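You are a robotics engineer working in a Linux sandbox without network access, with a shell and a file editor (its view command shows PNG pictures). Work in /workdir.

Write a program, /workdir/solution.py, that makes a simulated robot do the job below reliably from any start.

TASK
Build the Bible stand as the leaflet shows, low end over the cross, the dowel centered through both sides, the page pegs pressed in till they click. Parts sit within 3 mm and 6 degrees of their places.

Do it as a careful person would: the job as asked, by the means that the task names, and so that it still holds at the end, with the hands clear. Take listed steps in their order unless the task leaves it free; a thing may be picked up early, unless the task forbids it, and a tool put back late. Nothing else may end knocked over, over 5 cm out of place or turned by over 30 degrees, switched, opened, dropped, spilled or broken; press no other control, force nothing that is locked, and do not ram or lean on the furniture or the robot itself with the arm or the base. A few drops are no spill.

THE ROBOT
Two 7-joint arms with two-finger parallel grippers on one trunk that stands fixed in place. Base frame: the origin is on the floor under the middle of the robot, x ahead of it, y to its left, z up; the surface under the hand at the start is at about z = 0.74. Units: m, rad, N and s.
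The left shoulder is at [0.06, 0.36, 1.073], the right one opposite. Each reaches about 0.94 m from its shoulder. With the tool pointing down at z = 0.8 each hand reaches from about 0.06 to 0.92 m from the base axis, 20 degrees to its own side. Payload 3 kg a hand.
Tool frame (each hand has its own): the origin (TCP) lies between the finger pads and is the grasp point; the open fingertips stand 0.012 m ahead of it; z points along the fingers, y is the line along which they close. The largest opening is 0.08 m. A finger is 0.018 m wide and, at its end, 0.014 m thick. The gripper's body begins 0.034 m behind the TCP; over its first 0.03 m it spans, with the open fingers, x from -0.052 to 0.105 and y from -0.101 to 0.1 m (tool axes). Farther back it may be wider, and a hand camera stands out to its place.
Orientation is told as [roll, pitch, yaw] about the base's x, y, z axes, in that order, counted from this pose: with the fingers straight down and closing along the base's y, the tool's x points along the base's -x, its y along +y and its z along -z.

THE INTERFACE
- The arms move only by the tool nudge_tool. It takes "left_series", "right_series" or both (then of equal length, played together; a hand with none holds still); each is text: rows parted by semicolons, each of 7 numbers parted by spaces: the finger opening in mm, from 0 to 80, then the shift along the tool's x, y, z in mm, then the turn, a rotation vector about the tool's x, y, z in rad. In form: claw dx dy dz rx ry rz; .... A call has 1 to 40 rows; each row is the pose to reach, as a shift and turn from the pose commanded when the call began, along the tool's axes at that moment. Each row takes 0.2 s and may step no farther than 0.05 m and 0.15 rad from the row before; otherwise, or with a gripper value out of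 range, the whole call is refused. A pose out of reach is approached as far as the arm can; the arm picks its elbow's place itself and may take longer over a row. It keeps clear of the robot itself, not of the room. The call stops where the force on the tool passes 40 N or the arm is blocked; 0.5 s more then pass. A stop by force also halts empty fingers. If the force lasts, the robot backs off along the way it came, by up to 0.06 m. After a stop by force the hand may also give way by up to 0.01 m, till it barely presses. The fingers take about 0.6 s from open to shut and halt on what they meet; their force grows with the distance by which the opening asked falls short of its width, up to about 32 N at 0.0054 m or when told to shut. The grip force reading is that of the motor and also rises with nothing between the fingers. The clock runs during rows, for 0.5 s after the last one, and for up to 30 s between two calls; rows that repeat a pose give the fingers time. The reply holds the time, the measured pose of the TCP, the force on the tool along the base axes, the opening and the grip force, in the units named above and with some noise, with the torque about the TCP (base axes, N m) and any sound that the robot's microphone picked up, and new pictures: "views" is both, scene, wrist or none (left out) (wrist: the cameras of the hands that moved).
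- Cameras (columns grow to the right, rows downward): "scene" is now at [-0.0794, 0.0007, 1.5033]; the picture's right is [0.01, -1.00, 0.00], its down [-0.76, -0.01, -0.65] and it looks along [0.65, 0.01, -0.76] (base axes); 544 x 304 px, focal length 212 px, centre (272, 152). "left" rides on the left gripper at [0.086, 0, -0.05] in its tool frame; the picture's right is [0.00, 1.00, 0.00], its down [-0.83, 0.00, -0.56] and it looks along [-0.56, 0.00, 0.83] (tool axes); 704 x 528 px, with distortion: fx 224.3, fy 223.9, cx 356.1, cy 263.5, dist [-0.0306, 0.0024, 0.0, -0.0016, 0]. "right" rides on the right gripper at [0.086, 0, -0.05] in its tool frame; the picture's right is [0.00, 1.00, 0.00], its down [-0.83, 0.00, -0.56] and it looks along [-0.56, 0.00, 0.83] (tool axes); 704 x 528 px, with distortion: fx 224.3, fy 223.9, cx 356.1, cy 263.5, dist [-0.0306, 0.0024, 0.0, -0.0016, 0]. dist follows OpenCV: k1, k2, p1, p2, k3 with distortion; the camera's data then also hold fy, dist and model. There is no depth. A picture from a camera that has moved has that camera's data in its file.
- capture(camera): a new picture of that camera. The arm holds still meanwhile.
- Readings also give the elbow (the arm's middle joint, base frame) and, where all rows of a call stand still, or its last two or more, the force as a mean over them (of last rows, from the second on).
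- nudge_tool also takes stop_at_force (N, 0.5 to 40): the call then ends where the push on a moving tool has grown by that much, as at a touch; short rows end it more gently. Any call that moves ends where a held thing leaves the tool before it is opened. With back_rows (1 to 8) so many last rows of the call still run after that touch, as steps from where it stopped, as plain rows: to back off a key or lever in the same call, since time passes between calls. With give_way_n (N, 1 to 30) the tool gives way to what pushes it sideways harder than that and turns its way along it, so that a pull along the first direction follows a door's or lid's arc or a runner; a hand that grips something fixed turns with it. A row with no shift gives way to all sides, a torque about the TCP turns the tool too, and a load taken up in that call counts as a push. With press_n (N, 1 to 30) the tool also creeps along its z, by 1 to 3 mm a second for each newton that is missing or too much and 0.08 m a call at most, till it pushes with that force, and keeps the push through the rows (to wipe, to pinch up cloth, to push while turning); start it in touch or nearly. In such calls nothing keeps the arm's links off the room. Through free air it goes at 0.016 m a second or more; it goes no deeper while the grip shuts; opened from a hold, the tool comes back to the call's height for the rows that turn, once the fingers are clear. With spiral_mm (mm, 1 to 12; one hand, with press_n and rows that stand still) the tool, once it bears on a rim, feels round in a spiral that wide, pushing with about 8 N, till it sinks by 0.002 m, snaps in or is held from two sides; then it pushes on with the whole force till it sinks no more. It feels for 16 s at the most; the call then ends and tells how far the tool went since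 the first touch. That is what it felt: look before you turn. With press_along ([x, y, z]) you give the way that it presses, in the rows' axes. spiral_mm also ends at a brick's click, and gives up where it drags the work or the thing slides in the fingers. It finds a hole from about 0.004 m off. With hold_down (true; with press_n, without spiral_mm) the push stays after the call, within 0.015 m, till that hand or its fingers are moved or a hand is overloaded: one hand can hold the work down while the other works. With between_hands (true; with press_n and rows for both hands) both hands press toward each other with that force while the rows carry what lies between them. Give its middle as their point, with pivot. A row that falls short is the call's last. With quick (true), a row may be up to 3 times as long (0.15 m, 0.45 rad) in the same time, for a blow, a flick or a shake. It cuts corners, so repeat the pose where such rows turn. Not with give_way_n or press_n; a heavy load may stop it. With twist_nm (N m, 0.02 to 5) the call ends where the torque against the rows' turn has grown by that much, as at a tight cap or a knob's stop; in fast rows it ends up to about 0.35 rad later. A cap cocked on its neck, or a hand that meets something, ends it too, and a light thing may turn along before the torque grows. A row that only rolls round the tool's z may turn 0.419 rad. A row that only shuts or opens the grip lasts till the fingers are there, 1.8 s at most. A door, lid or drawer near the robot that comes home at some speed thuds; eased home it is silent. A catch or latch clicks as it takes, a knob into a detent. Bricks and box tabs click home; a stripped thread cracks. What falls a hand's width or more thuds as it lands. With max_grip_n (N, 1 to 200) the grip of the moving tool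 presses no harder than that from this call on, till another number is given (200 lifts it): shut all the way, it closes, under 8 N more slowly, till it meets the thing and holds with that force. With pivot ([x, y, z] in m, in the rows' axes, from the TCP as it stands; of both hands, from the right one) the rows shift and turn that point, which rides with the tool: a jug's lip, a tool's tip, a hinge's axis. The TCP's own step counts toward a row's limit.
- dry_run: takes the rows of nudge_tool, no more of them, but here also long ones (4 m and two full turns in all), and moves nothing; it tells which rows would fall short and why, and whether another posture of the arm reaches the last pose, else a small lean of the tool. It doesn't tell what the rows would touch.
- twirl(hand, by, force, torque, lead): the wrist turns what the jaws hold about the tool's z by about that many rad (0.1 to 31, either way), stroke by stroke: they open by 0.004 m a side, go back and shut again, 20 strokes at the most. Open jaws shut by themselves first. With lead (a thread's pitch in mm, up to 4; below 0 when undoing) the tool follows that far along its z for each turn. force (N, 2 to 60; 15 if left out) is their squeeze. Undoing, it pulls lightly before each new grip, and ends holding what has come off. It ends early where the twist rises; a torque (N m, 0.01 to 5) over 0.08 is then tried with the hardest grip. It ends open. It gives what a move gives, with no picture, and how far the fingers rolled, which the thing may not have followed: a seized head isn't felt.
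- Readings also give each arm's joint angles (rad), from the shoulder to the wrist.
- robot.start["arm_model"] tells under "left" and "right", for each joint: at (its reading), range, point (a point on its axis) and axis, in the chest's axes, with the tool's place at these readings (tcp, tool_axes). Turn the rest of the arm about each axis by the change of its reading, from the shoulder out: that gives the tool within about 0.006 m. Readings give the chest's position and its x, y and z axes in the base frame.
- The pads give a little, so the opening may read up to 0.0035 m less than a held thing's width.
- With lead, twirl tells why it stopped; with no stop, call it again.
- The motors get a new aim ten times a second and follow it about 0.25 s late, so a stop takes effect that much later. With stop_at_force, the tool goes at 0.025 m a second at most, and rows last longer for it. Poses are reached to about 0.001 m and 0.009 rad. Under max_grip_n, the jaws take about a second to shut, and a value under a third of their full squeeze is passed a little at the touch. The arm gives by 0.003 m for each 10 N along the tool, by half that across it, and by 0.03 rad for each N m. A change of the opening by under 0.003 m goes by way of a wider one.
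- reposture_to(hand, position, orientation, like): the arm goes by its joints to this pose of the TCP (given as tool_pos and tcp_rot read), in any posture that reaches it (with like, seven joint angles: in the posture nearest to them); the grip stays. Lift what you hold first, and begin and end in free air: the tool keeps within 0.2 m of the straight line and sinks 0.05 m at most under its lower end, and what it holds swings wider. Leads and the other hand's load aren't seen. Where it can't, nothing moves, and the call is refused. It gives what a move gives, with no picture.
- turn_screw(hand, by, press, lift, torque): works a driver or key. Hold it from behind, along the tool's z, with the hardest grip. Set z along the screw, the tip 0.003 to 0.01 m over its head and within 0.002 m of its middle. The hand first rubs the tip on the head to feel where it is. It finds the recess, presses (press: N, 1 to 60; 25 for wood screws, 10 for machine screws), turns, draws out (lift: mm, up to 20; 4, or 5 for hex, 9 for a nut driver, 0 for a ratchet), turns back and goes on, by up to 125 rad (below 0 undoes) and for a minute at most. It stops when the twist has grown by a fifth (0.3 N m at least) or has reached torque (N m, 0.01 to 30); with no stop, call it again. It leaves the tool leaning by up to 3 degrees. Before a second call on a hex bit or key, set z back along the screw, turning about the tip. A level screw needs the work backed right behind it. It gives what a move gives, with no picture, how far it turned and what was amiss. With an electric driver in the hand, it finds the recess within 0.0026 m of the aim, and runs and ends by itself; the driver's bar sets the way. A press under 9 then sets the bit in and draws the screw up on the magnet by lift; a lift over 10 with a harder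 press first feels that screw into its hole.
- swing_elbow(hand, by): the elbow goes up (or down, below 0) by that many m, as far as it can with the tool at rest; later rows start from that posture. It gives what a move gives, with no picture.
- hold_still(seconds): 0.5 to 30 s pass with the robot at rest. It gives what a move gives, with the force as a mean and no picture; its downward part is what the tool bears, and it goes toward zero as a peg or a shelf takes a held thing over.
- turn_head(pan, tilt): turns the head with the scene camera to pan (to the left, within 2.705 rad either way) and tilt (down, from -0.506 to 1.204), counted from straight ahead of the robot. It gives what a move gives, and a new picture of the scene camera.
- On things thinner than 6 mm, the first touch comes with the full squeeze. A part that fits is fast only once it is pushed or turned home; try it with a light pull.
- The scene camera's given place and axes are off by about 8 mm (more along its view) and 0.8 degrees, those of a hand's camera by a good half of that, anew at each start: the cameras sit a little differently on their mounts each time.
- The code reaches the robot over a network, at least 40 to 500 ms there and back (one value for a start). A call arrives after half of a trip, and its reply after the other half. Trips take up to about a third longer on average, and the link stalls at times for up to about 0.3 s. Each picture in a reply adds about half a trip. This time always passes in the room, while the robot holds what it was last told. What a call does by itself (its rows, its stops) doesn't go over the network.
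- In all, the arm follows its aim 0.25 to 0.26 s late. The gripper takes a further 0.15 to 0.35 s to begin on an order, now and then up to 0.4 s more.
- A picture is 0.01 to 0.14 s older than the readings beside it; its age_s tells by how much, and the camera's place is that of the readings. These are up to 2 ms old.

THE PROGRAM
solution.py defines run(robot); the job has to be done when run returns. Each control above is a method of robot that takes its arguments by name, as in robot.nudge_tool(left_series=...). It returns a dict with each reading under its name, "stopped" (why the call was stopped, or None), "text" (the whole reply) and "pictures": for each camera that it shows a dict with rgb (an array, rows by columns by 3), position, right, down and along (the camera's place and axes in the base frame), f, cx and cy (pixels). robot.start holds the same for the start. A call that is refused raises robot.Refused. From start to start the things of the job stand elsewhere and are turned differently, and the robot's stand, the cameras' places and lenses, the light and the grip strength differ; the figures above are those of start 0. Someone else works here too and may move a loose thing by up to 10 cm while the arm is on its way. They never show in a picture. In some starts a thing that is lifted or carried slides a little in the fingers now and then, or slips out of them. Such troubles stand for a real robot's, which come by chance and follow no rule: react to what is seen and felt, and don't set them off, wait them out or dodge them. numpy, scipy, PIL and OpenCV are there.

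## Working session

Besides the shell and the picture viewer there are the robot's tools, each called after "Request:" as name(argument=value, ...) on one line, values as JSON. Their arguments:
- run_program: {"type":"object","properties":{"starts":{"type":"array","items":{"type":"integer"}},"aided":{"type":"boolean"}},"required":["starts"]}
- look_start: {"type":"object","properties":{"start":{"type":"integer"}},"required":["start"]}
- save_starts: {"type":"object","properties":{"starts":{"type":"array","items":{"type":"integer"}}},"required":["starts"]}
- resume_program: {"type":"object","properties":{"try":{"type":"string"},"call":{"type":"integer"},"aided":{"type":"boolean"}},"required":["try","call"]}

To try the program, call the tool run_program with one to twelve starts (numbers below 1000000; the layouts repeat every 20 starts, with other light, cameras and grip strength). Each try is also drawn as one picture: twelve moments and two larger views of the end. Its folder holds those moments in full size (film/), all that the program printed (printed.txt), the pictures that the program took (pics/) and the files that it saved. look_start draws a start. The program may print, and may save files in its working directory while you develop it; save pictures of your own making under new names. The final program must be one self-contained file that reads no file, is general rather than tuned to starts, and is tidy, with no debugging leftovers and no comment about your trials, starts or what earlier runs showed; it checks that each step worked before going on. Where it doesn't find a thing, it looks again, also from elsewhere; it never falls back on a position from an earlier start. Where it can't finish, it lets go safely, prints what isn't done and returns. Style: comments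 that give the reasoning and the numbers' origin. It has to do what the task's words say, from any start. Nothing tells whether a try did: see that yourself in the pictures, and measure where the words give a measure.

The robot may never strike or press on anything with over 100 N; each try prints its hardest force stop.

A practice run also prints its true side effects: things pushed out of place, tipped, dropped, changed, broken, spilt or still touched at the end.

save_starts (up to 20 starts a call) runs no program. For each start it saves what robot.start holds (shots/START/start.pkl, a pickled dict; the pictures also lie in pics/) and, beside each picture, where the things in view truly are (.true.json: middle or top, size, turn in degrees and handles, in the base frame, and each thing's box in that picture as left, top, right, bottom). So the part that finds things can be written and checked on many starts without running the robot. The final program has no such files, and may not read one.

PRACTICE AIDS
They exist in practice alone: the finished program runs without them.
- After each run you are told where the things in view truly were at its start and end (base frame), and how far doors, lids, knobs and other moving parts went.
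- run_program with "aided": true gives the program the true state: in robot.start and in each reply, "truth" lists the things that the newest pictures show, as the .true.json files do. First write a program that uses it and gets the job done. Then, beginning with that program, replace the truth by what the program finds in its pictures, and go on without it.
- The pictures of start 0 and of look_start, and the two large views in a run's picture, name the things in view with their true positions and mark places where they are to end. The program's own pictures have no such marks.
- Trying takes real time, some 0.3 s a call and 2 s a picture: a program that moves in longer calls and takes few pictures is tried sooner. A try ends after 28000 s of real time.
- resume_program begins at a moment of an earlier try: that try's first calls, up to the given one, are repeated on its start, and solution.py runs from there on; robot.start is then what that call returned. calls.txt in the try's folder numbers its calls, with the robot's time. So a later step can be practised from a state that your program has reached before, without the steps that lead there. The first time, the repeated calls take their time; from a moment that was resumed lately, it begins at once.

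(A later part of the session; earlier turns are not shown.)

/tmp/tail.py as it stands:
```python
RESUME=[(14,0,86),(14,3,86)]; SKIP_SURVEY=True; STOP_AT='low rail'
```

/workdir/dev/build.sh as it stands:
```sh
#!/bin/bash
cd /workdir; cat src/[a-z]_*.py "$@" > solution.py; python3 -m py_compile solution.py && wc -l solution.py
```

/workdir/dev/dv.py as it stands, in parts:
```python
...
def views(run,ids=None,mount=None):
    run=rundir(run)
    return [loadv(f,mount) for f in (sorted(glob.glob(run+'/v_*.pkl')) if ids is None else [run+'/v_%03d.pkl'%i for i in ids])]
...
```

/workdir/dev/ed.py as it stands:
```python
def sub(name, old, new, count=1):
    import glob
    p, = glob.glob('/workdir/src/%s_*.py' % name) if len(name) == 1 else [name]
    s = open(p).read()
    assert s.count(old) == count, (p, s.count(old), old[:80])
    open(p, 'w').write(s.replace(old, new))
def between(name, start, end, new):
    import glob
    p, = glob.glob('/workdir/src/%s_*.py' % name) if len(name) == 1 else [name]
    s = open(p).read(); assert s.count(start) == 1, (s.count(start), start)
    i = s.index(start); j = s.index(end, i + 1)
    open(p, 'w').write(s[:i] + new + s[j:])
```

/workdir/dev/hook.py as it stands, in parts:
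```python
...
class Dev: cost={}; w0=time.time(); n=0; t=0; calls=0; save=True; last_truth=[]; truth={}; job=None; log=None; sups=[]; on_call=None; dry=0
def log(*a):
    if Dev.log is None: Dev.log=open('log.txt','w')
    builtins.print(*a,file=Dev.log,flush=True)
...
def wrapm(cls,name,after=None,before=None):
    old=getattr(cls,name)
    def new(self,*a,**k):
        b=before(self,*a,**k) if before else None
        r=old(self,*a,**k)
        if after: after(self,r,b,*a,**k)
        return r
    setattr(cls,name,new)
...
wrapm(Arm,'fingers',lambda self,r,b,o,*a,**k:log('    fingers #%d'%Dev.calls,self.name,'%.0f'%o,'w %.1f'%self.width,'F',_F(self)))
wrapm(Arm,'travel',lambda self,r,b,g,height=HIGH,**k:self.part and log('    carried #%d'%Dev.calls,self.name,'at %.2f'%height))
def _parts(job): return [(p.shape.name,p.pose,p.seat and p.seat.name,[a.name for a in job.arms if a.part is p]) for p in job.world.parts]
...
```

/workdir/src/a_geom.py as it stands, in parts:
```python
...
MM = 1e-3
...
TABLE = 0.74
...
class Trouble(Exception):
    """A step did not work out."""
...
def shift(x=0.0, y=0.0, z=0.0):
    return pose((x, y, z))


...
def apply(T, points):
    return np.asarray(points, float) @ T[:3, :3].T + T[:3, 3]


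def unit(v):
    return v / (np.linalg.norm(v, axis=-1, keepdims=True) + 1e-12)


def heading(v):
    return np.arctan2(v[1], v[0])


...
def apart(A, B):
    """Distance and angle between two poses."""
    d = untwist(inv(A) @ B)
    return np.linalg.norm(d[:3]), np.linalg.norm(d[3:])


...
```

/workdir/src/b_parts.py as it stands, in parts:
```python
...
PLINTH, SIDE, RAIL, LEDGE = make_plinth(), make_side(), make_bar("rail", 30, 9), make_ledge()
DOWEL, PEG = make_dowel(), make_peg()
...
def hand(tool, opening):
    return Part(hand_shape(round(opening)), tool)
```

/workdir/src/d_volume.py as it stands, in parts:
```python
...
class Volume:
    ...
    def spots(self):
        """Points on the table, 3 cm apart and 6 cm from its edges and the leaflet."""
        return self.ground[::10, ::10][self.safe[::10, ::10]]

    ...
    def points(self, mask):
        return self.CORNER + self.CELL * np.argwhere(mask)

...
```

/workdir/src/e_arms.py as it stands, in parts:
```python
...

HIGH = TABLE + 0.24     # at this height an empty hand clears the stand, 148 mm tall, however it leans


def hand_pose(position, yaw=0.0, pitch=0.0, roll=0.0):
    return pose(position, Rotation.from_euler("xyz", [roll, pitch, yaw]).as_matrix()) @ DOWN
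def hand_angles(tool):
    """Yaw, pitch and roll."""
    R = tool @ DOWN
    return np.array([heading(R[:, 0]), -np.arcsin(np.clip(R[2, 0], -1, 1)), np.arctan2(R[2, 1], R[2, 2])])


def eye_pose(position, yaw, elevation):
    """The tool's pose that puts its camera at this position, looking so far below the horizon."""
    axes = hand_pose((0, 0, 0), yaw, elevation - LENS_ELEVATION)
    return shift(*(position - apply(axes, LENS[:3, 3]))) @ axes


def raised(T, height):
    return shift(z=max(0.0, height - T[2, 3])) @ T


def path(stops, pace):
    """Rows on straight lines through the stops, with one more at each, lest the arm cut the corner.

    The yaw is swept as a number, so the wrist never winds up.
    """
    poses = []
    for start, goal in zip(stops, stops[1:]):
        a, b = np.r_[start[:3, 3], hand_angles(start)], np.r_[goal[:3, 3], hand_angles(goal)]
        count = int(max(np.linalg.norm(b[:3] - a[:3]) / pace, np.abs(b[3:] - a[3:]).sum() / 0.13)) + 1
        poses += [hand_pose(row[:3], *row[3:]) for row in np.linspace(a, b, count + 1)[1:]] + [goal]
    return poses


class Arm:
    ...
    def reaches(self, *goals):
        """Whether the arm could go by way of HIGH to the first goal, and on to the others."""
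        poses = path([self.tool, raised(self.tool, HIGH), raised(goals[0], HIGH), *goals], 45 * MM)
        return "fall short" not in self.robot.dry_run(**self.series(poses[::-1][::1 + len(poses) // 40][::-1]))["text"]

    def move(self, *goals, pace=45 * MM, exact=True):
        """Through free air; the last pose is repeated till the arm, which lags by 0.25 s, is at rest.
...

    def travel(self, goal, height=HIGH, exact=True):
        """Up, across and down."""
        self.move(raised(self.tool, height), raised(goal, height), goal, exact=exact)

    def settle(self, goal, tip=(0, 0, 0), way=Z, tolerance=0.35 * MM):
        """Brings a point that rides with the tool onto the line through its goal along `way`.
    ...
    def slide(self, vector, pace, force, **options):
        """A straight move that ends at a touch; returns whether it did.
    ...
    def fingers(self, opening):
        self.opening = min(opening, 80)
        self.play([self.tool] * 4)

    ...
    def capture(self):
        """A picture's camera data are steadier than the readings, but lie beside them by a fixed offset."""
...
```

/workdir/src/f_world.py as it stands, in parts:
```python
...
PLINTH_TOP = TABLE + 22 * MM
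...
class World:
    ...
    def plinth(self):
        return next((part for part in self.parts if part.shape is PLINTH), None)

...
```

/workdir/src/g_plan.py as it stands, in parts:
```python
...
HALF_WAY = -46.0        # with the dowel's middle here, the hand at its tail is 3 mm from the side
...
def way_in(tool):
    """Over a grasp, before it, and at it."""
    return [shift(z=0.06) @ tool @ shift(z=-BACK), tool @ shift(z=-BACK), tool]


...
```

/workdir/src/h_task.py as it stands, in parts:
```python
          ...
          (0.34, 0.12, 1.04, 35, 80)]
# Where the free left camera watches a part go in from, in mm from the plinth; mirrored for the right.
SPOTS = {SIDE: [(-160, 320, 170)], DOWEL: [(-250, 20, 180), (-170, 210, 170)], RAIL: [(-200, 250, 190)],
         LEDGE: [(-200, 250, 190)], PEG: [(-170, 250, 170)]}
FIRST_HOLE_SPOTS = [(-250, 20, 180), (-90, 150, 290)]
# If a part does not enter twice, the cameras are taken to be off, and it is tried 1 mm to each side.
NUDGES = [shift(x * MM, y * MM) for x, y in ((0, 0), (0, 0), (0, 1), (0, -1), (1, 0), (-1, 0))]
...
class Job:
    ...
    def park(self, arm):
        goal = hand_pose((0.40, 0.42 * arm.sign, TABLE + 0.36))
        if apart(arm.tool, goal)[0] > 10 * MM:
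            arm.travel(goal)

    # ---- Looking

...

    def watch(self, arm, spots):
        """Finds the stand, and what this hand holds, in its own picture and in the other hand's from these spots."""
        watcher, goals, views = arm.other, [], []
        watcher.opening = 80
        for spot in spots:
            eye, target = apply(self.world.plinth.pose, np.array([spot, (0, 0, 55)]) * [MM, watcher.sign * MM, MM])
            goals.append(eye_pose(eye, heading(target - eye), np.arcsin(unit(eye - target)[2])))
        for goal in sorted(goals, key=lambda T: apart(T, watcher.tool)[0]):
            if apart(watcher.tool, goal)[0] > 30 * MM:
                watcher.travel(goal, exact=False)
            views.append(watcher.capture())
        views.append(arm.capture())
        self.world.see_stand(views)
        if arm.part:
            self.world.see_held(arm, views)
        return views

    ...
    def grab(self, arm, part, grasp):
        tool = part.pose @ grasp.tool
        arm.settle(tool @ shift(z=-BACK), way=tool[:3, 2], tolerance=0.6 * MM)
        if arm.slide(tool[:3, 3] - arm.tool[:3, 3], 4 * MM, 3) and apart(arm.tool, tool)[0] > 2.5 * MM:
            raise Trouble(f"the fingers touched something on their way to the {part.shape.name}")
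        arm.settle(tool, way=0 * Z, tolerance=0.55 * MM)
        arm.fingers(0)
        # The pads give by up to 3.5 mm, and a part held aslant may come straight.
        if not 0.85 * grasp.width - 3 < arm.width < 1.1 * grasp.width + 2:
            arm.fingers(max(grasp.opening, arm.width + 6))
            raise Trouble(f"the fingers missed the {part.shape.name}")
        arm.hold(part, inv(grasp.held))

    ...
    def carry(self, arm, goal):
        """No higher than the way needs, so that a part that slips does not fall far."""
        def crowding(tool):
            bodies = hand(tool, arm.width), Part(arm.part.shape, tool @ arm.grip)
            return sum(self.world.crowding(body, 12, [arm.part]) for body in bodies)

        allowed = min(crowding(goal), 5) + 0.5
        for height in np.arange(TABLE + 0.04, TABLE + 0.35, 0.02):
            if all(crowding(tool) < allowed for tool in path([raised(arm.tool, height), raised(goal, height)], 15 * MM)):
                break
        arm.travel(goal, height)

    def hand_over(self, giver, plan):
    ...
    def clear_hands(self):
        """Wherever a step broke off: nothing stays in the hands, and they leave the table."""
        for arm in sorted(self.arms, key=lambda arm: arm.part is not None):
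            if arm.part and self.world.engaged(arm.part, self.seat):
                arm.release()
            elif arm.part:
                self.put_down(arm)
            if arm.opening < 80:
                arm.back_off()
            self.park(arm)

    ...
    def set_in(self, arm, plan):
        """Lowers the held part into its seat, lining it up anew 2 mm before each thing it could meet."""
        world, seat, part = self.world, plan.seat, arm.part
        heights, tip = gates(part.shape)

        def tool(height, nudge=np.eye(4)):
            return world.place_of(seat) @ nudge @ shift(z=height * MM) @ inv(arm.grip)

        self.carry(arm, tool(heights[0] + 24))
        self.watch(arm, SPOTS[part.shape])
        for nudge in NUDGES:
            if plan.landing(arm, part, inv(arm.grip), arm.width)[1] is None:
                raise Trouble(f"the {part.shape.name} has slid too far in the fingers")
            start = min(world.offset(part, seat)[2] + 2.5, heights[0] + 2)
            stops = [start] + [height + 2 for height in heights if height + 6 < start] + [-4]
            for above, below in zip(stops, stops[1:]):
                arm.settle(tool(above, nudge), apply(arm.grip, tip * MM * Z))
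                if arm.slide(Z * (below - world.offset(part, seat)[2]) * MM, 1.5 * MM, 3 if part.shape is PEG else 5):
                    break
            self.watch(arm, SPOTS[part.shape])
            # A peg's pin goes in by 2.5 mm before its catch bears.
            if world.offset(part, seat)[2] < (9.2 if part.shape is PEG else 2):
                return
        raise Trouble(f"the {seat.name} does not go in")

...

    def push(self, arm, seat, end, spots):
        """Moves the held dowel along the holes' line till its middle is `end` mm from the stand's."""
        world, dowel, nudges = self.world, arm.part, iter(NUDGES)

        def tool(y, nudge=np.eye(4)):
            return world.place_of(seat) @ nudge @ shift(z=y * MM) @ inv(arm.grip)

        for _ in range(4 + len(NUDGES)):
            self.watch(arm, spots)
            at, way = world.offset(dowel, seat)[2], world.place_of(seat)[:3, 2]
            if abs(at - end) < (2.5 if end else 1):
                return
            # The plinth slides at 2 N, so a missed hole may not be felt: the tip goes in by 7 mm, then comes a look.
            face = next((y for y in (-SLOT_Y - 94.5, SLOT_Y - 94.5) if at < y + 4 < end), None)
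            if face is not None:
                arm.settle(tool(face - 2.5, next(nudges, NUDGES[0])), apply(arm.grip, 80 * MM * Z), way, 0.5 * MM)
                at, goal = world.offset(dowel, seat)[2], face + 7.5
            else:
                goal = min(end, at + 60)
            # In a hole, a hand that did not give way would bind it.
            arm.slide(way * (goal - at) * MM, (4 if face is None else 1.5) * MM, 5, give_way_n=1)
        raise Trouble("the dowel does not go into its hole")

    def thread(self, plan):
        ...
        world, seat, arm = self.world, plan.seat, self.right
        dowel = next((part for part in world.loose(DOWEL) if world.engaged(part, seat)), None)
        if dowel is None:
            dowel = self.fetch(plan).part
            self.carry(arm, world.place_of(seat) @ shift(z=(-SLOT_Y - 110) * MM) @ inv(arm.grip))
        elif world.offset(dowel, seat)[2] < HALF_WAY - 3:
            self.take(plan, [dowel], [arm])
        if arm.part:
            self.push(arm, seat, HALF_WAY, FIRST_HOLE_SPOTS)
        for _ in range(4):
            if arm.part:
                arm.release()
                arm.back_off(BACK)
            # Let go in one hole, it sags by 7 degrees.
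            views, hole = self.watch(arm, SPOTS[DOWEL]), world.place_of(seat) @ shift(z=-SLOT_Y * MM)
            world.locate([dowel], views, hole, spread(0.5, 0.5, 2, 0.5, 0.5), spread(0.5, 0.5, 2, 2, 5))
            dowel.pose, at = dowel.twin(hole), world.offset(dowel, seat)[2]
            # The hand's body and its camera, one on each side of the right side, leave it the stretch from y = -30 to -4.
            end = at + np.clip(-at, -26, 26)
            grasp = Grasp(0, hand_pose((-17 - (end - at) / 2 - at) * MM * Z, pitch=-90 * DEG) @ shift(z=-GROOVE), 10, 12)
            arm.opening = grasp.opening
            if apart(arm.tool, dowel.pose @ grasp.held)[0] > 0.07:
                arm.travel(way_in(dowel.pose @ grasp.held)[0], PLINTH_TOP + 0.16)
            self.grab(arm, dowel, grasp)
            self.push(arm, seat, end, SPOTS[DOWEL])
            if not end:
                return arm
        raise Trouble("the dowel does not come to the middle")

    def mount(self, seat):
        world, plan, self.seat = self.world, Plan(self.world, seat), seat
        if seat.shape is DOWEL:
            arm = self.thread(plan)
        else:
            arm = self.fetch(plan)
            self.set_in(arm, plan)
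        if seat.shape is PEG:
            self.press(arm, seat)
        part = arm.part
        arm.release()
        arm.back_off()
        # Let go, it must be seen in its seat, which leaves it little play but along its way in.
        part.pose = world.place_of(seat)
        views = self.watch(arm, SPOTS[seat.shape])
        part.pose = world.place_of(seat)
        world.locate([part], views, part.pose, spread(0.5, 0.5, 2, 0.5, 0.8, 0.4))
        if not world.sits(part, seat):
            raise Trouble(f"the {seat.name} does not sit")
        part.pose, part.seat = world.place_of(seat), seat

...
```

Request:
resume_program(try="runs/014_start3", call=86, aided=true)

```text
start 3: the program ran to its end; ended at 307 s after 88 calls; force stops 0; side effects: none; picture: runs/016_start3/film.png
truly, at the start (base frame, m): stand plinth middle [0.568, -0.067, 0.751], turned -86.0 degrees; sloped stand side middle [0.596, -0.233, 0.815], turned -104.0 degrees; sloped stand side middle [0.587, -0.27, 0.815], turned -104.0 degrees; notched rail middle [0.562, 0.082, 0.76], turned 2.0 degrees; notched rail middle [0.561, 0.116, 0.76], turned 2.0 degrees; notched rail middle [0.56, 0.15, 0.76], turned 2.0 degrees; book ledge middle [0.558, 0.184, 0.772], turned 2.0 degrees; long dowel middle [0.408, 0.002, 0.757], turned -97.0 degrees; page peg middle [0.478, -0.213, 0.757], turned -165.0 degrees; page peg middle [0.421, -0.295, 0.757], turned 121.0 degrees; purple highlighter barrel middle [0.573, -0.483, 0.783], turned -84.0 degrees; orange highlighter barrel middle [0.515, -0.483, 0.783], turned -78.0 degrees; blue highlighter barrel middle [0.631, -0.483, 0.783], turned -87.0 degrees; green highlighter barrel middle [0.457, -0.483, 0.783], turned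 -99.0 degrees; rail holder middle [0.56, 0.133, 0.746], turned 2.0 degrees; side holder middle [0.591, -0.252, 0.748], turned -14.0 degrees
truly, at the end (base frame, m): stand plinth middle [0.568, -0.067, 0.751], turned -86.0 degrees; sloped stand side middle [0.573, -0.131, 0.818], turned -86.0 degrees; sloped stand side middle [0.564, -0.002, 0.818], turned -86.0 degrees; notched rail middle [0.562, 0.082, 0.76], turned 2.0 degrees; notched rail middle [0.561, 0.116, 0.76], turned 2.0 degrees; notched rail middle [0.56, 0.15, 0.76], turned 2.0 degrees; book ledge middle [0.558, 0.184, 0.772], turned 2.0 degrees; long dowel middle [0.607, -0.111, 0.794], turned -86.0 degrees; page peg middle [0.478, -0.213, 0.757], turned -165.0 degrees; page peg middle [0.421, -0.295, 0.757], turned 121.0 degrees; side holder middle [0.591, -0.252, 0.748], turned -14.0 degrees; bible stand leaflet middle [0.79, -0.05, 0.873], turned -92.0 degrees; dowel rest middle [0.401, -0.055, 0.748], turned -97.0 degrees; rail holder middle [0.56, 0.133, 0.746], turned 2.0 degrees; blue highlighter barrel middle [0.631, -0.483, 0.783], turned -87.0 degrees; purple highlighter barrel middle [0.573, -0.483, 0.783], turned -84.0 degrees
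truly, parts that move: light switch rocker turns from -7 (shut) to 7 (open) degrees: 7 at the start, 7 to 7 on the way, 7 at the end
#148 At the dowel: the fingers missed the dowel.
#150 At the dowel: the left arm does not reach where it should.
#152 At the dowel: the left arm does not reach where it should.
#154 At the dowel: the left arm does not reach where it should.
#156 At the dowel: the left arm does not reach where it should.
#158 At the dowel: the left arm does not reach where it should.
#160 At the dowel: the left arm does not reach where it should.
#162 At the dowel: the left arm does not reach where it should.
#164 At the dowel: the left arm does not reach where it should.
#166 At the dowel: the left arm does not reach where it should.
#168 At the dowel: the left arm does not reach where it should.
#170 At the dowel: the left arm does not reach where it should.
#172 At the dowel: the left arm does not reach where it should.
#174 At the dowel: the left arm does not reach where it should.
#174 Not done: dowel, low rail, middle rail, top rail, ledge, right peg, left peg.
#174 no truth t=307 wall 292 cpu 8 pics 47
```

```bash
cd /workdir && sed -n '1,45p' runs/015_start0/log.txt | grep -v "truth err" | cut -c1-200; echo; sed -n '1,48p' runs/016_start3/log.txt | grep -v "truth err" | cut -c1-230
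```

```text
resumed (14, 0, 86)
== dowel  (call 89, t=189) wall 129 cpu 1
  pick 0.3s right dowel tcp [498.43  -5.46 763.43] ypr [90.8   0.17 -1.15] held at [ -7.2   0.  -80. ] cost 0.0 open 22 crowd 0.0
  locate #92 dowel+0 v[31] sup 0.74/0.74 n 136 x [ 0.02  0.29 -0.03] [0.   0.   0.07] seat [  2.67 177.57  83.58] [-0.18  0.16 10.85]
  locate #94 dowel+0 v[31, 32] sup 0.73/0.73 n 271 x [-0.02  0.22 -0.06] [0.01 0.   0.04] seat [  2.72 177.6   83.8 ] [-0.21  0.15 10.85]
    settle #96 calls=2 miss [-0.18 -0.32  0.29] [-3.99 -0.66 -0.37]
    slide #97 right asked [  0.78   0.25 -30.28] went [  0.8   0.4 -30.6] stop False F [-0.03  0.1   0.05] w 21.7
    settle #97 calls=0 miss [ 0.02  0.15 -0.32] [-3.99 -0.66 -0.37]
    fingers #98 right 0 w 8.6 F [-0.21 -0.22 -0.03]
    slide #99 right asked [ 0.  0. 30.] went [ 0.4  0.2 30.3] stop False F [ 0.11 -0.09  0.23] w 8.6
    carried #101 right at 0.90
  locate #106 plinth+2 v[33, 34, 35] sup 0.76/0.77 n 1648 x [-0.09 -0.41  0.  ] [0.   0.   0.01] at [635.51  -7.44 762.  ] [-0.    0.    0.69]
  locate #106 dowel+0 v[33, 34, 35] sup 0.75/0.75/0.75 n 245 x [-0.31  0.1  -0.18] [-0.01 -0.03  0.07] seat [  -1.45    1.68 -174.32] [ 0.37  0.33 -0.02]
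    settle #107 calls=1 miss [ 0.37 -0.89  0.31] [-1.67 -3.99 -0.68]
    slide #108 right asked [-0.15 10.89  0.  ] went [-0.4 10.9 -0.4] stop False F [0.08 0.01 0.04] w 8.9
  locate #112 plinth+2 v[36, 37, 38] sup 0.76/0.76 n 1670 x [0.01 0.11 0.  ] [ 0.   -0.   -0.05] at [635.51  -7.33 762.  ] [-0.    0.    0.64]
  locate #112 dowel+0 v[36, 37, 38] sup 0.73/0.74/0.73 n 212 x [ 0.06 -0.03 -0.43] [ 0.    0.05 -0.08] seat [   0.12   -0.71 -152.05] [-0.18 -0.25  0.09]
    slide #113 right asked [-0.62 60.    0.  ] went [-0.3 59.6 -0.1] stop False F [ 0.34  0.29 -0.32] w 8.9
  locate #117 plinth+2 v[39, 40, 41] sup 0.75/0.75 n 1598 x [ 0.24  0.04 -0.  ] [0.   0.   0.22] at [635.76  -7.29 762.  ] [-0.    0.    0.85]
  locate #117 dowel+0 v[39, 40, 41] sup 0.78/0.78/0.79 n 222 x [ 0.27 -0.07 -0.42] [ 0.01 -0.   -0.06] seat [ -0.31  -0.17 -92.9 ] [ 0.04 -0.2   0.08]
    slide #118 right asked [-0.72 46.9   0.  ] went [-0.7 47.2  0. ] stop False F [-0.14  0.24  0.06] w 8.9
  locate #122 plinth+2 v[42, 43, 44] sup 0.77/0.77 n 1659 x [-0.15  0.13 -0.  ] [-0.   0.  -0.1] at [635.61  -7.16 762.  ] [-0.    0.    0.75]
  locate #122 dowel+0 v[42, 43, 44] sup 0.84/0.85/0.85 n 182 x [ 0.57  0.04 -0.19] [-0.    0.16  0.06] seat [ -0.26  -0.31 -46.34] [-0.05 -0.07  0.09]
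    fingers #123 right 19 w 18.5 F [-0.17  0.04 -0.05]
  locate #129 plinth+2 v[45, 46, 47] sup 0.75/0.75 n 1533 x [ 0.04 -0.22 -0.  ] [ 0.   0.  -0.1] at [635.65  -7.38 762.  ] [-0.    0.    0.65]
  locate #129 dowel+0 v[45, 46, 47] sup 0.33/0.76 n 197 x [-0.    0.07  0.5 ] [-0.62  7.31  0.  ] seat [  2.16  -0.1  -45.66] [-0.79  7.21  0.05]
      #131 t=268.6 nud right hand out of reach, approached as far as the arm can: row 7 (row 7: the arm would meet the other arm; short by 0.006 m and 0.0 rad)
      #132 t=269.5 nud right hand out of reach, approached as far as the arm can: row 1 (row 1: the arm would meet the other arm; short by 0.005 m and 0.0 rad)
      #133 t=270.4 nud right hand out of reach, approached as far as the arm can: row 1 (row 1: the arm would meet the other arm; short by 0.007 m and 0.0 rad)
      #134 t=271.4 nud right hand out of reach, approached as far as the arm can: row 1 (row 1: the arm would meet the other arm; short by 0.007 m and 0.0 rad)
      #135 t=272.3 nud right hand out of reach, approached as far as the arm can: row 1 (row 1: the arm would meet the other arm; short by 0.007 m and 0.0 rad)
      #136 t=273.2 nud right hand out of reach, approached as far as the arm can: row 1 (row 1: the arm would meet the other arm; short by 0.008 m and 0.0 rad)
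      #137 t=274.1 nud right hand out of reach, approached as far as the arm can: row 1 (row 1: the arm would meet the other arm; short by 0.007 m and 0.0 rad)
      #138 t=275.0 nud right hand out of reach, approached as far as the arm can: row 1 (row 1: the arm would meet the other arm; short by 0.007 m and 0.0 rad)
      #139 t=275.9 nud right hand out of reach, approached as far as the arm can: row 1 (row 1: the arm would meet the other arm; short by 0.007 m and 0.0 rad)
      #140 t=276.9 nud right hand out of reach, approached as far as the arm can: row 1 (row 1: the arm would meet the other arm; short by 0.007 m and 0.0 rad)
      #141 t=277.8 nud right hand out of reach, approached as far as the arm can: row 1 (row 1: the arm would meet the other arm; short by 0.007 m and 0.0 rad)
      #142 t=278.7 nud right hand out of reach, approached as far as the arm can: row 1 (row 1: the arm would meet the other arm; short by 0.006 m and 0.0 rad)
      #143 t=279.6 nud right hand out of reach, approached as far as the arm can: row 1 (row 1: the arm would meet the other arm; short by 0.007 m and 0.0 rad)
      #144 t=280.5 nud right hand out of reach, approached as far as the arm can: row 1 (row 1: the arm would meet the other arm; short by 0.006 m and 0.0 rad)
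    settle #144 calls=14 miss [ 0.24 -1.13 13.38] [-2.17  1.1   0.16]
      #145 t=282.0 nud right hand out of reach, approached as far as the arm can: row 4 (row 4: the arm would meet the other arm; short by 0.003 m and 0.0 rad)
    slide #145 right asked [  6.04  -2.56 -42.48] went [  1.7  -1.4 -12.1] stop False F [0.5 0.  0. ] w 21.6
      #146 t=282.9 nud right hand out of reach, approached as far as the arm can: row 1 (row 1: the arm would meet the other arm; short by 0.008 m and 0.0 rad)
      #147 t=283.9 nud right hand out of reach, approached as far as the arm can: row 1 (row 1: the arm would meet the other arm; short by 0.008 m and 0.0 rad)

resumed (14, 3, 86)
== dowel  (call 89, t=182) wall 132 cpu 1
  pick 1.1s right dowel tcp [399.2  -79.59 765.35] ypr [82.   -9.7   6.96] held at [ -8.59   0.   -82.  ] cost 5.0 open 22 crowd 0.0
  locate #92 dowel+0 v[31] sup 0.87/0.87 n 135 x [ 0.07  0.45 -0.  ] [ 0.01 -0.    0.04] seat [ -1.63 195.27  78.68] [10.27 -1.02 18.79]
  locate #94 dowel+0 v[31, 32] sup 0.84/0.84 n 269 x [ 0.03  0.   -0.05] [ 0.04 -0.   -0.03] seat [ -1.58 195.25  78.68] [10.3  -1.06 18.78]
    settle #95 calls=1 miss [ 0.08  0.44 -0.58] [ 1.26 -0.63 -1.7 ]
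    slide #96 right asked [ -2.98   5.06 -28.76] went [ -2.7   5.1 -28.5] stop False F [0.14 0.27 0.04] w 21.7
    settle #96 calls=0 miss [0.28 0.04 0.26] [ 1.26 -0.63 -1.7 ]
    fingers #97 right 0 w 8.9 F [-0.12  0.18  0.13]
    slide #98 right asked [ 0.  0. 30.] went [ 0.1  0.1 30. ] stop False F [-0.28  0.12  0.18] w 8.9
    carried #100 right at 0.90
  locate #105 plinth+2 v[33, 34, 35] sup 0.72/0.72 n 1664 x [ 0.51 -0.87  0.  ] [ 0.  -0.   0.1] at [568.53 -67.36 762.  ] [-0.   -0.    3.73]
  locate #105 dowel+0 v[33, 34, 35] sup 0.78/0.78/0.78 n 275 x [ 0.05 -0.06 -0.03] [-0.03 -0.   -0.2 ] seat [  -0.4     0.45 -175.88] [-0.19  0.27 -0.04]
    settle #106 calls=1 miss [ 0.18  0.91 -0.33] [ 0.17  4.77 -3.36]
    slide #107 right asked [-0.58  9.09  0.  ] went [-0.2  9.   0.3] stop False F [-0.45  0.33  0.22] w 8.9
  locate #111 plinth+2 v[36, 37, 38] sup 0.71/0.71 n 1649 x [ 0.43  0.07 -0.  ] [ 0.   -0.   -0.12] at [568.95 -67.26 762.  ] [-0.   -0.    3.61]
  locate #111 dowel+0 v[36, 37, 38] sup 0.81/0.81/0.81 n 240 x [ 0.72 -0.2  -0.32] [ 0.04 -0.06  0.05] seat [  -0.55   -0.91 -152.83] [-0.36  0.17 -0.07]
    slide #112 right asked [-3.7  59.89  0.  ] went [-3.5 59.5  0.2] stop False F [-0.3  -0.05 -0.2 ] w 8.9
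  locate #116 plinth+2 v[39, 40, 41] sup 0.70/0.70 n 1680 x [-0.04 -0.03 -0.  ] [ 0.   -0.    0.02] at [568.91 -67.29 762.  ] [-0.   -0.    3.62]
  locate #116 dowel+0 v[39, 40, 41] sup 0.81/0.81/0.81 n 223 x [-0.77  0.04  0.62] [-0.05 -0.22 -0.26] seat [ -0.54  -0.72 -92.3 ] [-0.57 -0.04 -0.07]
    slide #117 right asked [-2.9  46.21  0.  ] went [-2.8 46.2 -0.3] stop False F [-1.15 -0.14 -0.14] w 8.9
  locate #121 plinth+2 v[42, 43, 44] sup 0.62/0.62 n 1709 x [ 0.18  0.06 -0.  ] [ 0.   -0.    0.07] at [569.09 -67.21 762.  ] [-0.  -0.   3.7]
  locate #121 dowel+0 v[42, 43, 44] sup 0.88/0.88/0.88 n 181 x [ 0.23  0.11 -0.42] [-0.03 -0.05 -0.06] seat [ -0.75  -0.2  -46.44] [-0.7  -0.1  -0.05]
    fingers #122 right 19 w 18.9 F [-0.1   0.21  0.1 ]
  locate #128 plinth+2 v[45, 46, 47] sup 0.71/0.71 n 1638 x [-0.39  0.25  0.  ] [0.   0.   0.02] at [568.68 -66.99 762.  ] [-0.   -0.    3.72]
  locate #128 dowel+0 v[45, 46, 47] sup 0.38/0.73 n 202 x [ 0.22  0.36 -0.75] [-0.94  7.58  0.  ] seat [  1.97   0.14 -47.44] [-1.65  7.47 -0.11]
    settle #131 calls=2 miss [-0.22  0.26  0.03] [-0.3  -2.47  0.84]
      #132 t=266.5 nud right hand out of reach, approached as far as the arm can: row 4 (row 4: the arm would meet the other arm; short by 0.004 m and 0.0 rad)
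    slide #132 right asked [  6.75  -3.75 -29.1 ] went [  3.4  -1.8 -10.7] stop False F [0.1 0.  0.8] w 22.2
      #133 t=267.4 nud right hand out of reach, approached as far as the arm can: row 1 (row 1: the arm would meet the other arm; short by 0.007 m and 0.0 rad)
      #134 t=268.3 nud right hand out of reach, approached as far as the arm can: row 1 (row 1: the arm would meet the other arm; short by 0.006 m and 0.0 rad)
      #135 t=269.2 nud right hand out of reach, approached as far as the arm can: row 1 (row 1: the arm would meet the other arm; short by 0.006 m and 0.0 rad)
      #136 t=270.1 nud right hand out of reach, approached as far as the arm can: row 1 (row 1: the arm would meet the other arm; short by 0.006 m and 0.0 rad)
      #137 t=270.9 nud right hand out of reach, approached as far as the arm can: row 1 (row 1: the arm would meet the other arm; short by 0.006 m and 0.0 rad)
      #138 t=271.9 nud right hand out of reach, approached as far as the arm can: row 1 (row 1: the arm would meet the other arm; short by 0.007 m and 0.0 rad)
      #139 t=272.7 nud right hand out of reach, approached as far as the arm can: row 1 (row 1: the arm would meet the other arm; short by 0.007 m and 0.0 rad)
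      #140 t=273.8 nud right hand out of reach, approached as far as the arm can: row 1 (row 1: the arm would meet the other arm; short by 0.006 m and 0.0 rad)
      #141 t=274.7 nud right hand out of reach, approached as far as the arm can: row 1 (row 1: the arm would meet the other arm; short by 0.006 m and 0.0 rad)
      #142 t=275.6 nud right hand out of reach, approached as far as the arm can: row 1 (row 1: the arm would meet the other arm; short by 0.007 m and 0.0 rad)
      #143 t=276.5 nud right hand out of reach, approached as far as the arm can: row 1 (row 1: the arm would meet the other arm; short by 0.006 m and 0.0 rad)
      #144 t=277.4 nud right hand out of reach, approached as far as the arm can: row 1 (row 1: the arm would meet the other arm; short by 0.006 m and 0.0 rad)
      #145 t=278.4 nud right hand out of reach, approached as far as the arm can: row 1 (row 1: the arm would meet the other arm; short by 0.006 m and 0.0 rad)
      #146 t=279.2 nud right hand out of reach, approached as far as the arm can: row 1 (row 1: the arm would meet the other arm; short by 0.007 m and 0.0 rad)
    settle #146 calls=14 miss [-3.35  1.85 18.5 ] [-0.3  -2.47  0.84]
    fingers #147 right 0 w 0.2 F [-0.01  0.02 -0.06]
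    fingers #148 right 22 w 22.1 F [ 0.04 -0.01  0.04]
>>> At the dowel: the fingers missed the dowel.
      #149 t=284.1 nud left hand out of reach, approached as far as the arm can: row 1 (row 1: the arm would meet the other arm; short by 0.039 m and 0.0 rad)
```

```bash
cd /workdir/dev && python3 - <<'E'
from ed import *
sub('e','''HIGH = TABLE + 0.24     # at this height an empty hand clears the stand, 148 mm tall, however it leans


''','')
sub('e','''def path(stops''','''def aloft(tool):
    """The pose, raised till the hand clears the stand, which is 148 mm tall."""
    return shift(z=max(0.0, TABLE + 0.175 - hand(tool, 80).points()[:, 2].min())) @ tool


def path(stops''')
sub('e','''        """Whether the arm could go by way of HIGH to the first goal, and on to the others."""
        poses = path([self.tool, raised(self.tool, HIGH), raised(goals[0], HIGH), *goals], 45 * MM)''','''        """Whether the arm could travel to the first goal, and go on to the others."""
        poses = path([self.tool, aloft(self.tool), aloft(goals[0]), *goals], 45 * MM)''')
sub('e','''    def travel(self, goal, height=HIGH, exact=True):
        """Up, across and down."""
        self.move(raised(self.tool, height), raised(goal, height), goal, exact=exact)
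''','''    def travel(self, goal, exact=True):
        """Up, across and down."""
        self.move(aloft(self.tool), aloft(goal), goal, exact=exact)
''')
sub('e','''        a, b = np.r_[start[:3, 3], hand_angles(start)], np.r_[goal[:3, 3], hand_angles(goal)]
''','''        if poses and np.allclose(start, goal):
            continue
        a, b = np.r_[start[:3, 3], hand_angles(start)], np.r_[goal[:3, 3], hand_angles(goal)]
''')
sub('h','''        arm.travel(goal, height)
''','''        arm.move(raised(arm.tool, height), raised(goal, height), goal)
''')
sub('h','''            arm.travel(goal)

    # ---- Looking''','''            arm.travel(goal, exact=False)

    # ---- Looking''')
between('h','''        watcher, goals, views = arm.other''','''        views.append(arm.capture())''','''        watcher, views = arm.other, []
        watcher.opening = 80
        for spot in spots:
            eye, target = apply(self.world.plinth.pose, np.array([spot, (0, 0, 55)]) * [MM, watcher.sign * MM, MM])
            goal = eye_pose(eye, heading(target - eye), np.arcsin(unit(eye - target)[2]))
            if apart(watcher.tool, goal)[0] > 30 * MM:
                watcher.move(goal, exact=False)
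            views.append(watcher.capture())
''')
between('h','''# Where the free left camera''','''# If a part does not enter''','''# Where the free left camera watches a part go in from, in mm from the plinth; mirrored for the right.
# The last spot is out of the other arm's way.
SPOTS = {SIDE: [(-160, 320, 170)], DOWEL: [(-260, 70, 160), (-150, 220, 230)], RAIL: [(-200, 250, 190)],
         LEDGE: [(-200, 250, 190)], PEG: [(-170, 250, 170)]}
''')
sub('h','def push(self, arm, seat, end, spots):','def push(self, arm, seat, end):')
sub('h','''            self.watch(arm, spots)
            at, way''','''            self.watch(arm, SPOTS[DOWEL])
            at, way''')
sub('h','self.push(arm, seat, HALF_WAY, FIRST_HOLE_SPOTS)','self.push(arm, seat, HALF_WAY)')
sub('h','self.push(arm, seat, end, SPOTS[DOWEL])','self.push(arm, seat, end)')
sub('h','arm.travel(way_in(dowel.pose @ grasp.held)[0], PLINTH_TOP + 0.16)','arm.travel(way_in(dowel.pose @ grasp.held)[0])')
sub('h','def watch(self, arm, spots):','def watch(self, arm):')
sub('h','''in its own picture and in the other hand's from these spots.''','''in its own picture and in the other hand's.''')
sub('h','for spot in spots:','for spot in SPOTS[self.seat.shape]:')
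sub('h','self.watch(arm, SPOTS[DOWEL])','self.watch(arm)',2)
sub('h','self.watch(arm, SPOTS[part.shape])','self.watch(arm)',2)
sub('h','self.watch(arm, SPOTS[seat.shape])','self.watch(arm)')
between('h','''        if arm.slide(tool[:3, 3] - arm.tool[:3, 3], 4 * MM, 3) and''','''        arm.fingers(0)''','''        if not arm.slide(tool[:3, 3] - arm.tool[:3, 3], 4 * MM, 3):
            arm.settle(tool, way=0 * Z, tolerance=0.55 * MM)
        if apart(arm.tool, tool)[0] > 2.5 * MM:
            raise Trouble(f"the fingers do not get to the {part.shape.name}")
''')
sub('h','for arm in sorted(self.arms, key=lambda arm: arm.part is not None):','for arm in sorted(self.arms, key=lambda arm: -arm.opening):')
sub('/workdir/dev/hook.py','''wrapm(Arm,'travel',lambda self,r,b,g,height=HIGH,**k:self.part and log('    carried #%d'%Dev.calls,self.name,'at %.2f'%height))''','''wrapm(Arm,'move',lambda self,r,b,*g,**k:self.part and len(g)>1 and log('    carried #%d'%Dev.calls,self.name,'at %.2f'%g[0][2,3]))''')
E
cd ..; grep -n HIGH src/*; dev/build.sh dev/hook.py /tmp/tail.py
```

```text
1794 solution.py
```

Request:
resume_program(try="runs/014_start0", call=86, aided=true)

```text
start 0: the program ran to its end; ended at 369 s after 113 calls; force stops 0; side effects: none; picture: runs/017_start0/film.png
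truly, at the start (base frame, m): stand plinth middle [0.636, -0.007, 0.751], turned -89.0 degrees; sloped stand side middle [0.553, -0.158, 0.815], turned -76.0 degrees; sloped stand side middle [0.562, -0.195, 0.815], turned -76.0 degrees; notched rail middle [0.602, 0.19, 0.76], turned -1.0 degrees; notched rail middle [0.603, 0.224, 0.76], turned -1.0 degrees; notched rail middle [0.603, 0.258, 0.76], turned -1.0 degrees; book ledge middle [0.604, 0.292, 0.772], turned -1.0 degrees; long dowel middle [0.497, 0.074, 0.757], turned -89.0 degrees; page peg middle [0.437, 0.0, 0.757], turned -53.0 degrees; page peg middle [0.442, 0.129, 0.757], turned 55.0 degrees; side holder middle [0.558, -0.177, 0.748], turned 14.0 degrees; orange highlighter barrel middle [0.565, -0.383, 0.783], turned -78.0 degrees; green highlighter barrel middle [0.507, -0.383, 0.783], turned -99.0 degrees; rail holder middle [0.603, 0.241, 0.746], turned -1.0 degrees; purple highlighter barrel middle [0.623, -0.383, 0.783], turned -84.0 degrees; blue highlighter barrel middle [0.681, -0.383, 0.783], turned -87.0 degrees
truly, at the end (base frame, m): stand plinth middle [0.636, -0.006, 0.751], turned -89.0 degrees; sloped stand side middle [0.637, -0.071, 0.818], turned -89.0 degrees; sloped stand side middle [0.635, 0.059, 0.818], turned -89.0 degrees; notched rail middle [0.602, 0.19, 0.76], turned -1.0 degrees; notched rail middle [0.603, 0.224, 0.76], turned -1.0 degrees; notched rail middle [0.603, 0.258, 0.76], turned -1.0 degrees; book ledge middle [0.604, 0.292, 0.772], turned -1.0 degrees; long dowel middle [0.672, -0.005, 0.795], turned -89.0 degrees; page peg middle [0.437, 0.0, 0.757], turned -53.0 degrees; page peg middle [0.442, 0.129, 0.757], turned 55.0 degrees; bible stand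 leaflet middle [0.84, 0.063, 0.873], turned -88.0 degrees; dowel rest middle [0.498, 0.017, 0.748], turned -89.0 degrees; side holder middle [0.558, -0.177, 0.748], turned 13.0 degrees; rail holder middle [0.603, 0.241, 0.746], turned -1.0 degrees; blue highlighter barrel middle [0.681, -0.383, 0.783], turned -87.0 degrees; purple highlighter barrel middle [0.623, -0.383, 0.783], turned -84.0 degrees
truly, parts that move: light switch rocker turns from -7 (shut) to 7 (open) degrees: 7 at the start, 7 to 7 on the way, 7 at the end
Traceback (most recent call last):
  File "solution.py", line 1671, in build
    self.mount(seat)
    ~~~~~~~~~~^^^^^^
  File "solution.py", line 1711, in new
    b=before(self,*a,**k) if before else None
      ~~~~~~^^^^^^^^^^^^^
  File "solution.py", line 1778, in _stop
    if seat.name==STOP_AT: raise SystemError('stop')
                           ^^^^^^^^^^^^^^^^^^^^^^^^^
SystemError: stop
#199 no truth t=368 wall 199 cpu 13 pics 68
```

Request:
resume_program(try="runs/014_start3", call=86, aided=true)

```text
start 3: the program ran to its end; ended at 348 s after 120 calls; force stops 0; side effects: none; picture: runs/018_start3/film.png
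truly, at the start (base frame, m): stand plinth middle [0.568, -0.067, 0.751], turned -86.0 degrees; sloped stand side middle [0.596, -0.233, 0.815], turned -104.0 degrees; sloped stand side middle [0.587, -0.27, 0.815], turned -104.0 degrees; notched rail middle [0.562, 0.082, 0.76], turned 2.0 degrees; notched rail middle [0.561, 0.116, 0.76], turned 2.0 degrees; notched rail middle [0.56, 0.15, 0.76], turned 2.0 degrees; book ledge middle [0.558, 0.184, 0.772], turned 2.0 degrees; long dowel middle [0.408, 0.002, 0.757], turned -97.0 degrees; page peg middle [0.478, -0.213, 0.757], turned -165.0 degrees; page peg middle [0.421, -0.295, 0.757], turned 121.0 degrees; purple highlighter barrel middle [0.573, -0.483, 0.783], turned -84.0 degrees; orange highlighter barrel middle [0.515, -0.483, 0.783], turned -78.0 degrees; blue highlighter barrel middle [0.631, -0.483, 0.783], turned -87.0 degrees; green highlighter barrel middle [0.457, -0.483, 0.783], turned -99.0 degrees; rail holder middle [0.56, 0.133, 0.746], turned 2.0 degrees; side holder middle [0.591, -0.252, 0.748], turned -14.0 degrees
truly, at the end (base frame, m): stand plinth middle [0.568, -0.067, 0.751], turned -86.0 degrees; sloped stand side middle [0.573, -0.131, 0.818], turned -86.0 degrees; sloped stand side middle [0.564, -0.001, 0.818], turned -86.0 degrees; notched rail middle [0.562, 0.082, 0.76], turned 2.0 degrees; notched rail middle [0.561, 0.116, 0.76], turned 2.0 degrees; notched rail middle [0.56, 0.15, 0.76], turned 2.0 degrees; book ledge middle [0.558, 0.184, 0.772], turned 2.0 degrees; long dowel middle [0.604, -0.064, 0.795], turned -86.0 degrees; page peg middle [0.478, -0.213, 0.757], turned -165.0 degrees; page peg middle [0.421, -0.295, 0.757], turned 121.0 degrees; bible stand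 leaflet middle [0.79, -0.05, 0.873], turned -92.0 degrees; side holder middle [0.591, -0.252, 0.748], turned -14.0 degrees; dowel rest middle [0.401, -0.055, 0.748], turned -97.0 degrees; rail holder middle [0.56, 0.133, 0.746], turned 2.0 degrees; purple highlighter barrel middle [0.573, -0.483, 0.783], turned -84.0 degrees; blue highlighter barrel middle [0.631, -0.483, 0.783], turned -87.0 degrees
Traceback (most recent call last):
  File "solution.py", line 1671, in build
    self.mount(seat)
    ~~~~~~~~~~^^^^^^
  File "solution.py", line 1711, in new
    b=before(self,*a,**k) if before else None
      ~~~~~~^^^^^^^^^^^^^
  File "solution.py", line 1778, in _stop
    if seat.name==STOP_AT: raise SystemError('stop')
                           ^^^^^^^^^^^^^^^^^^^^^^^^^
SystemError: stop
#206 no truth t=347 wall 205 cpu 15 pics 71
```

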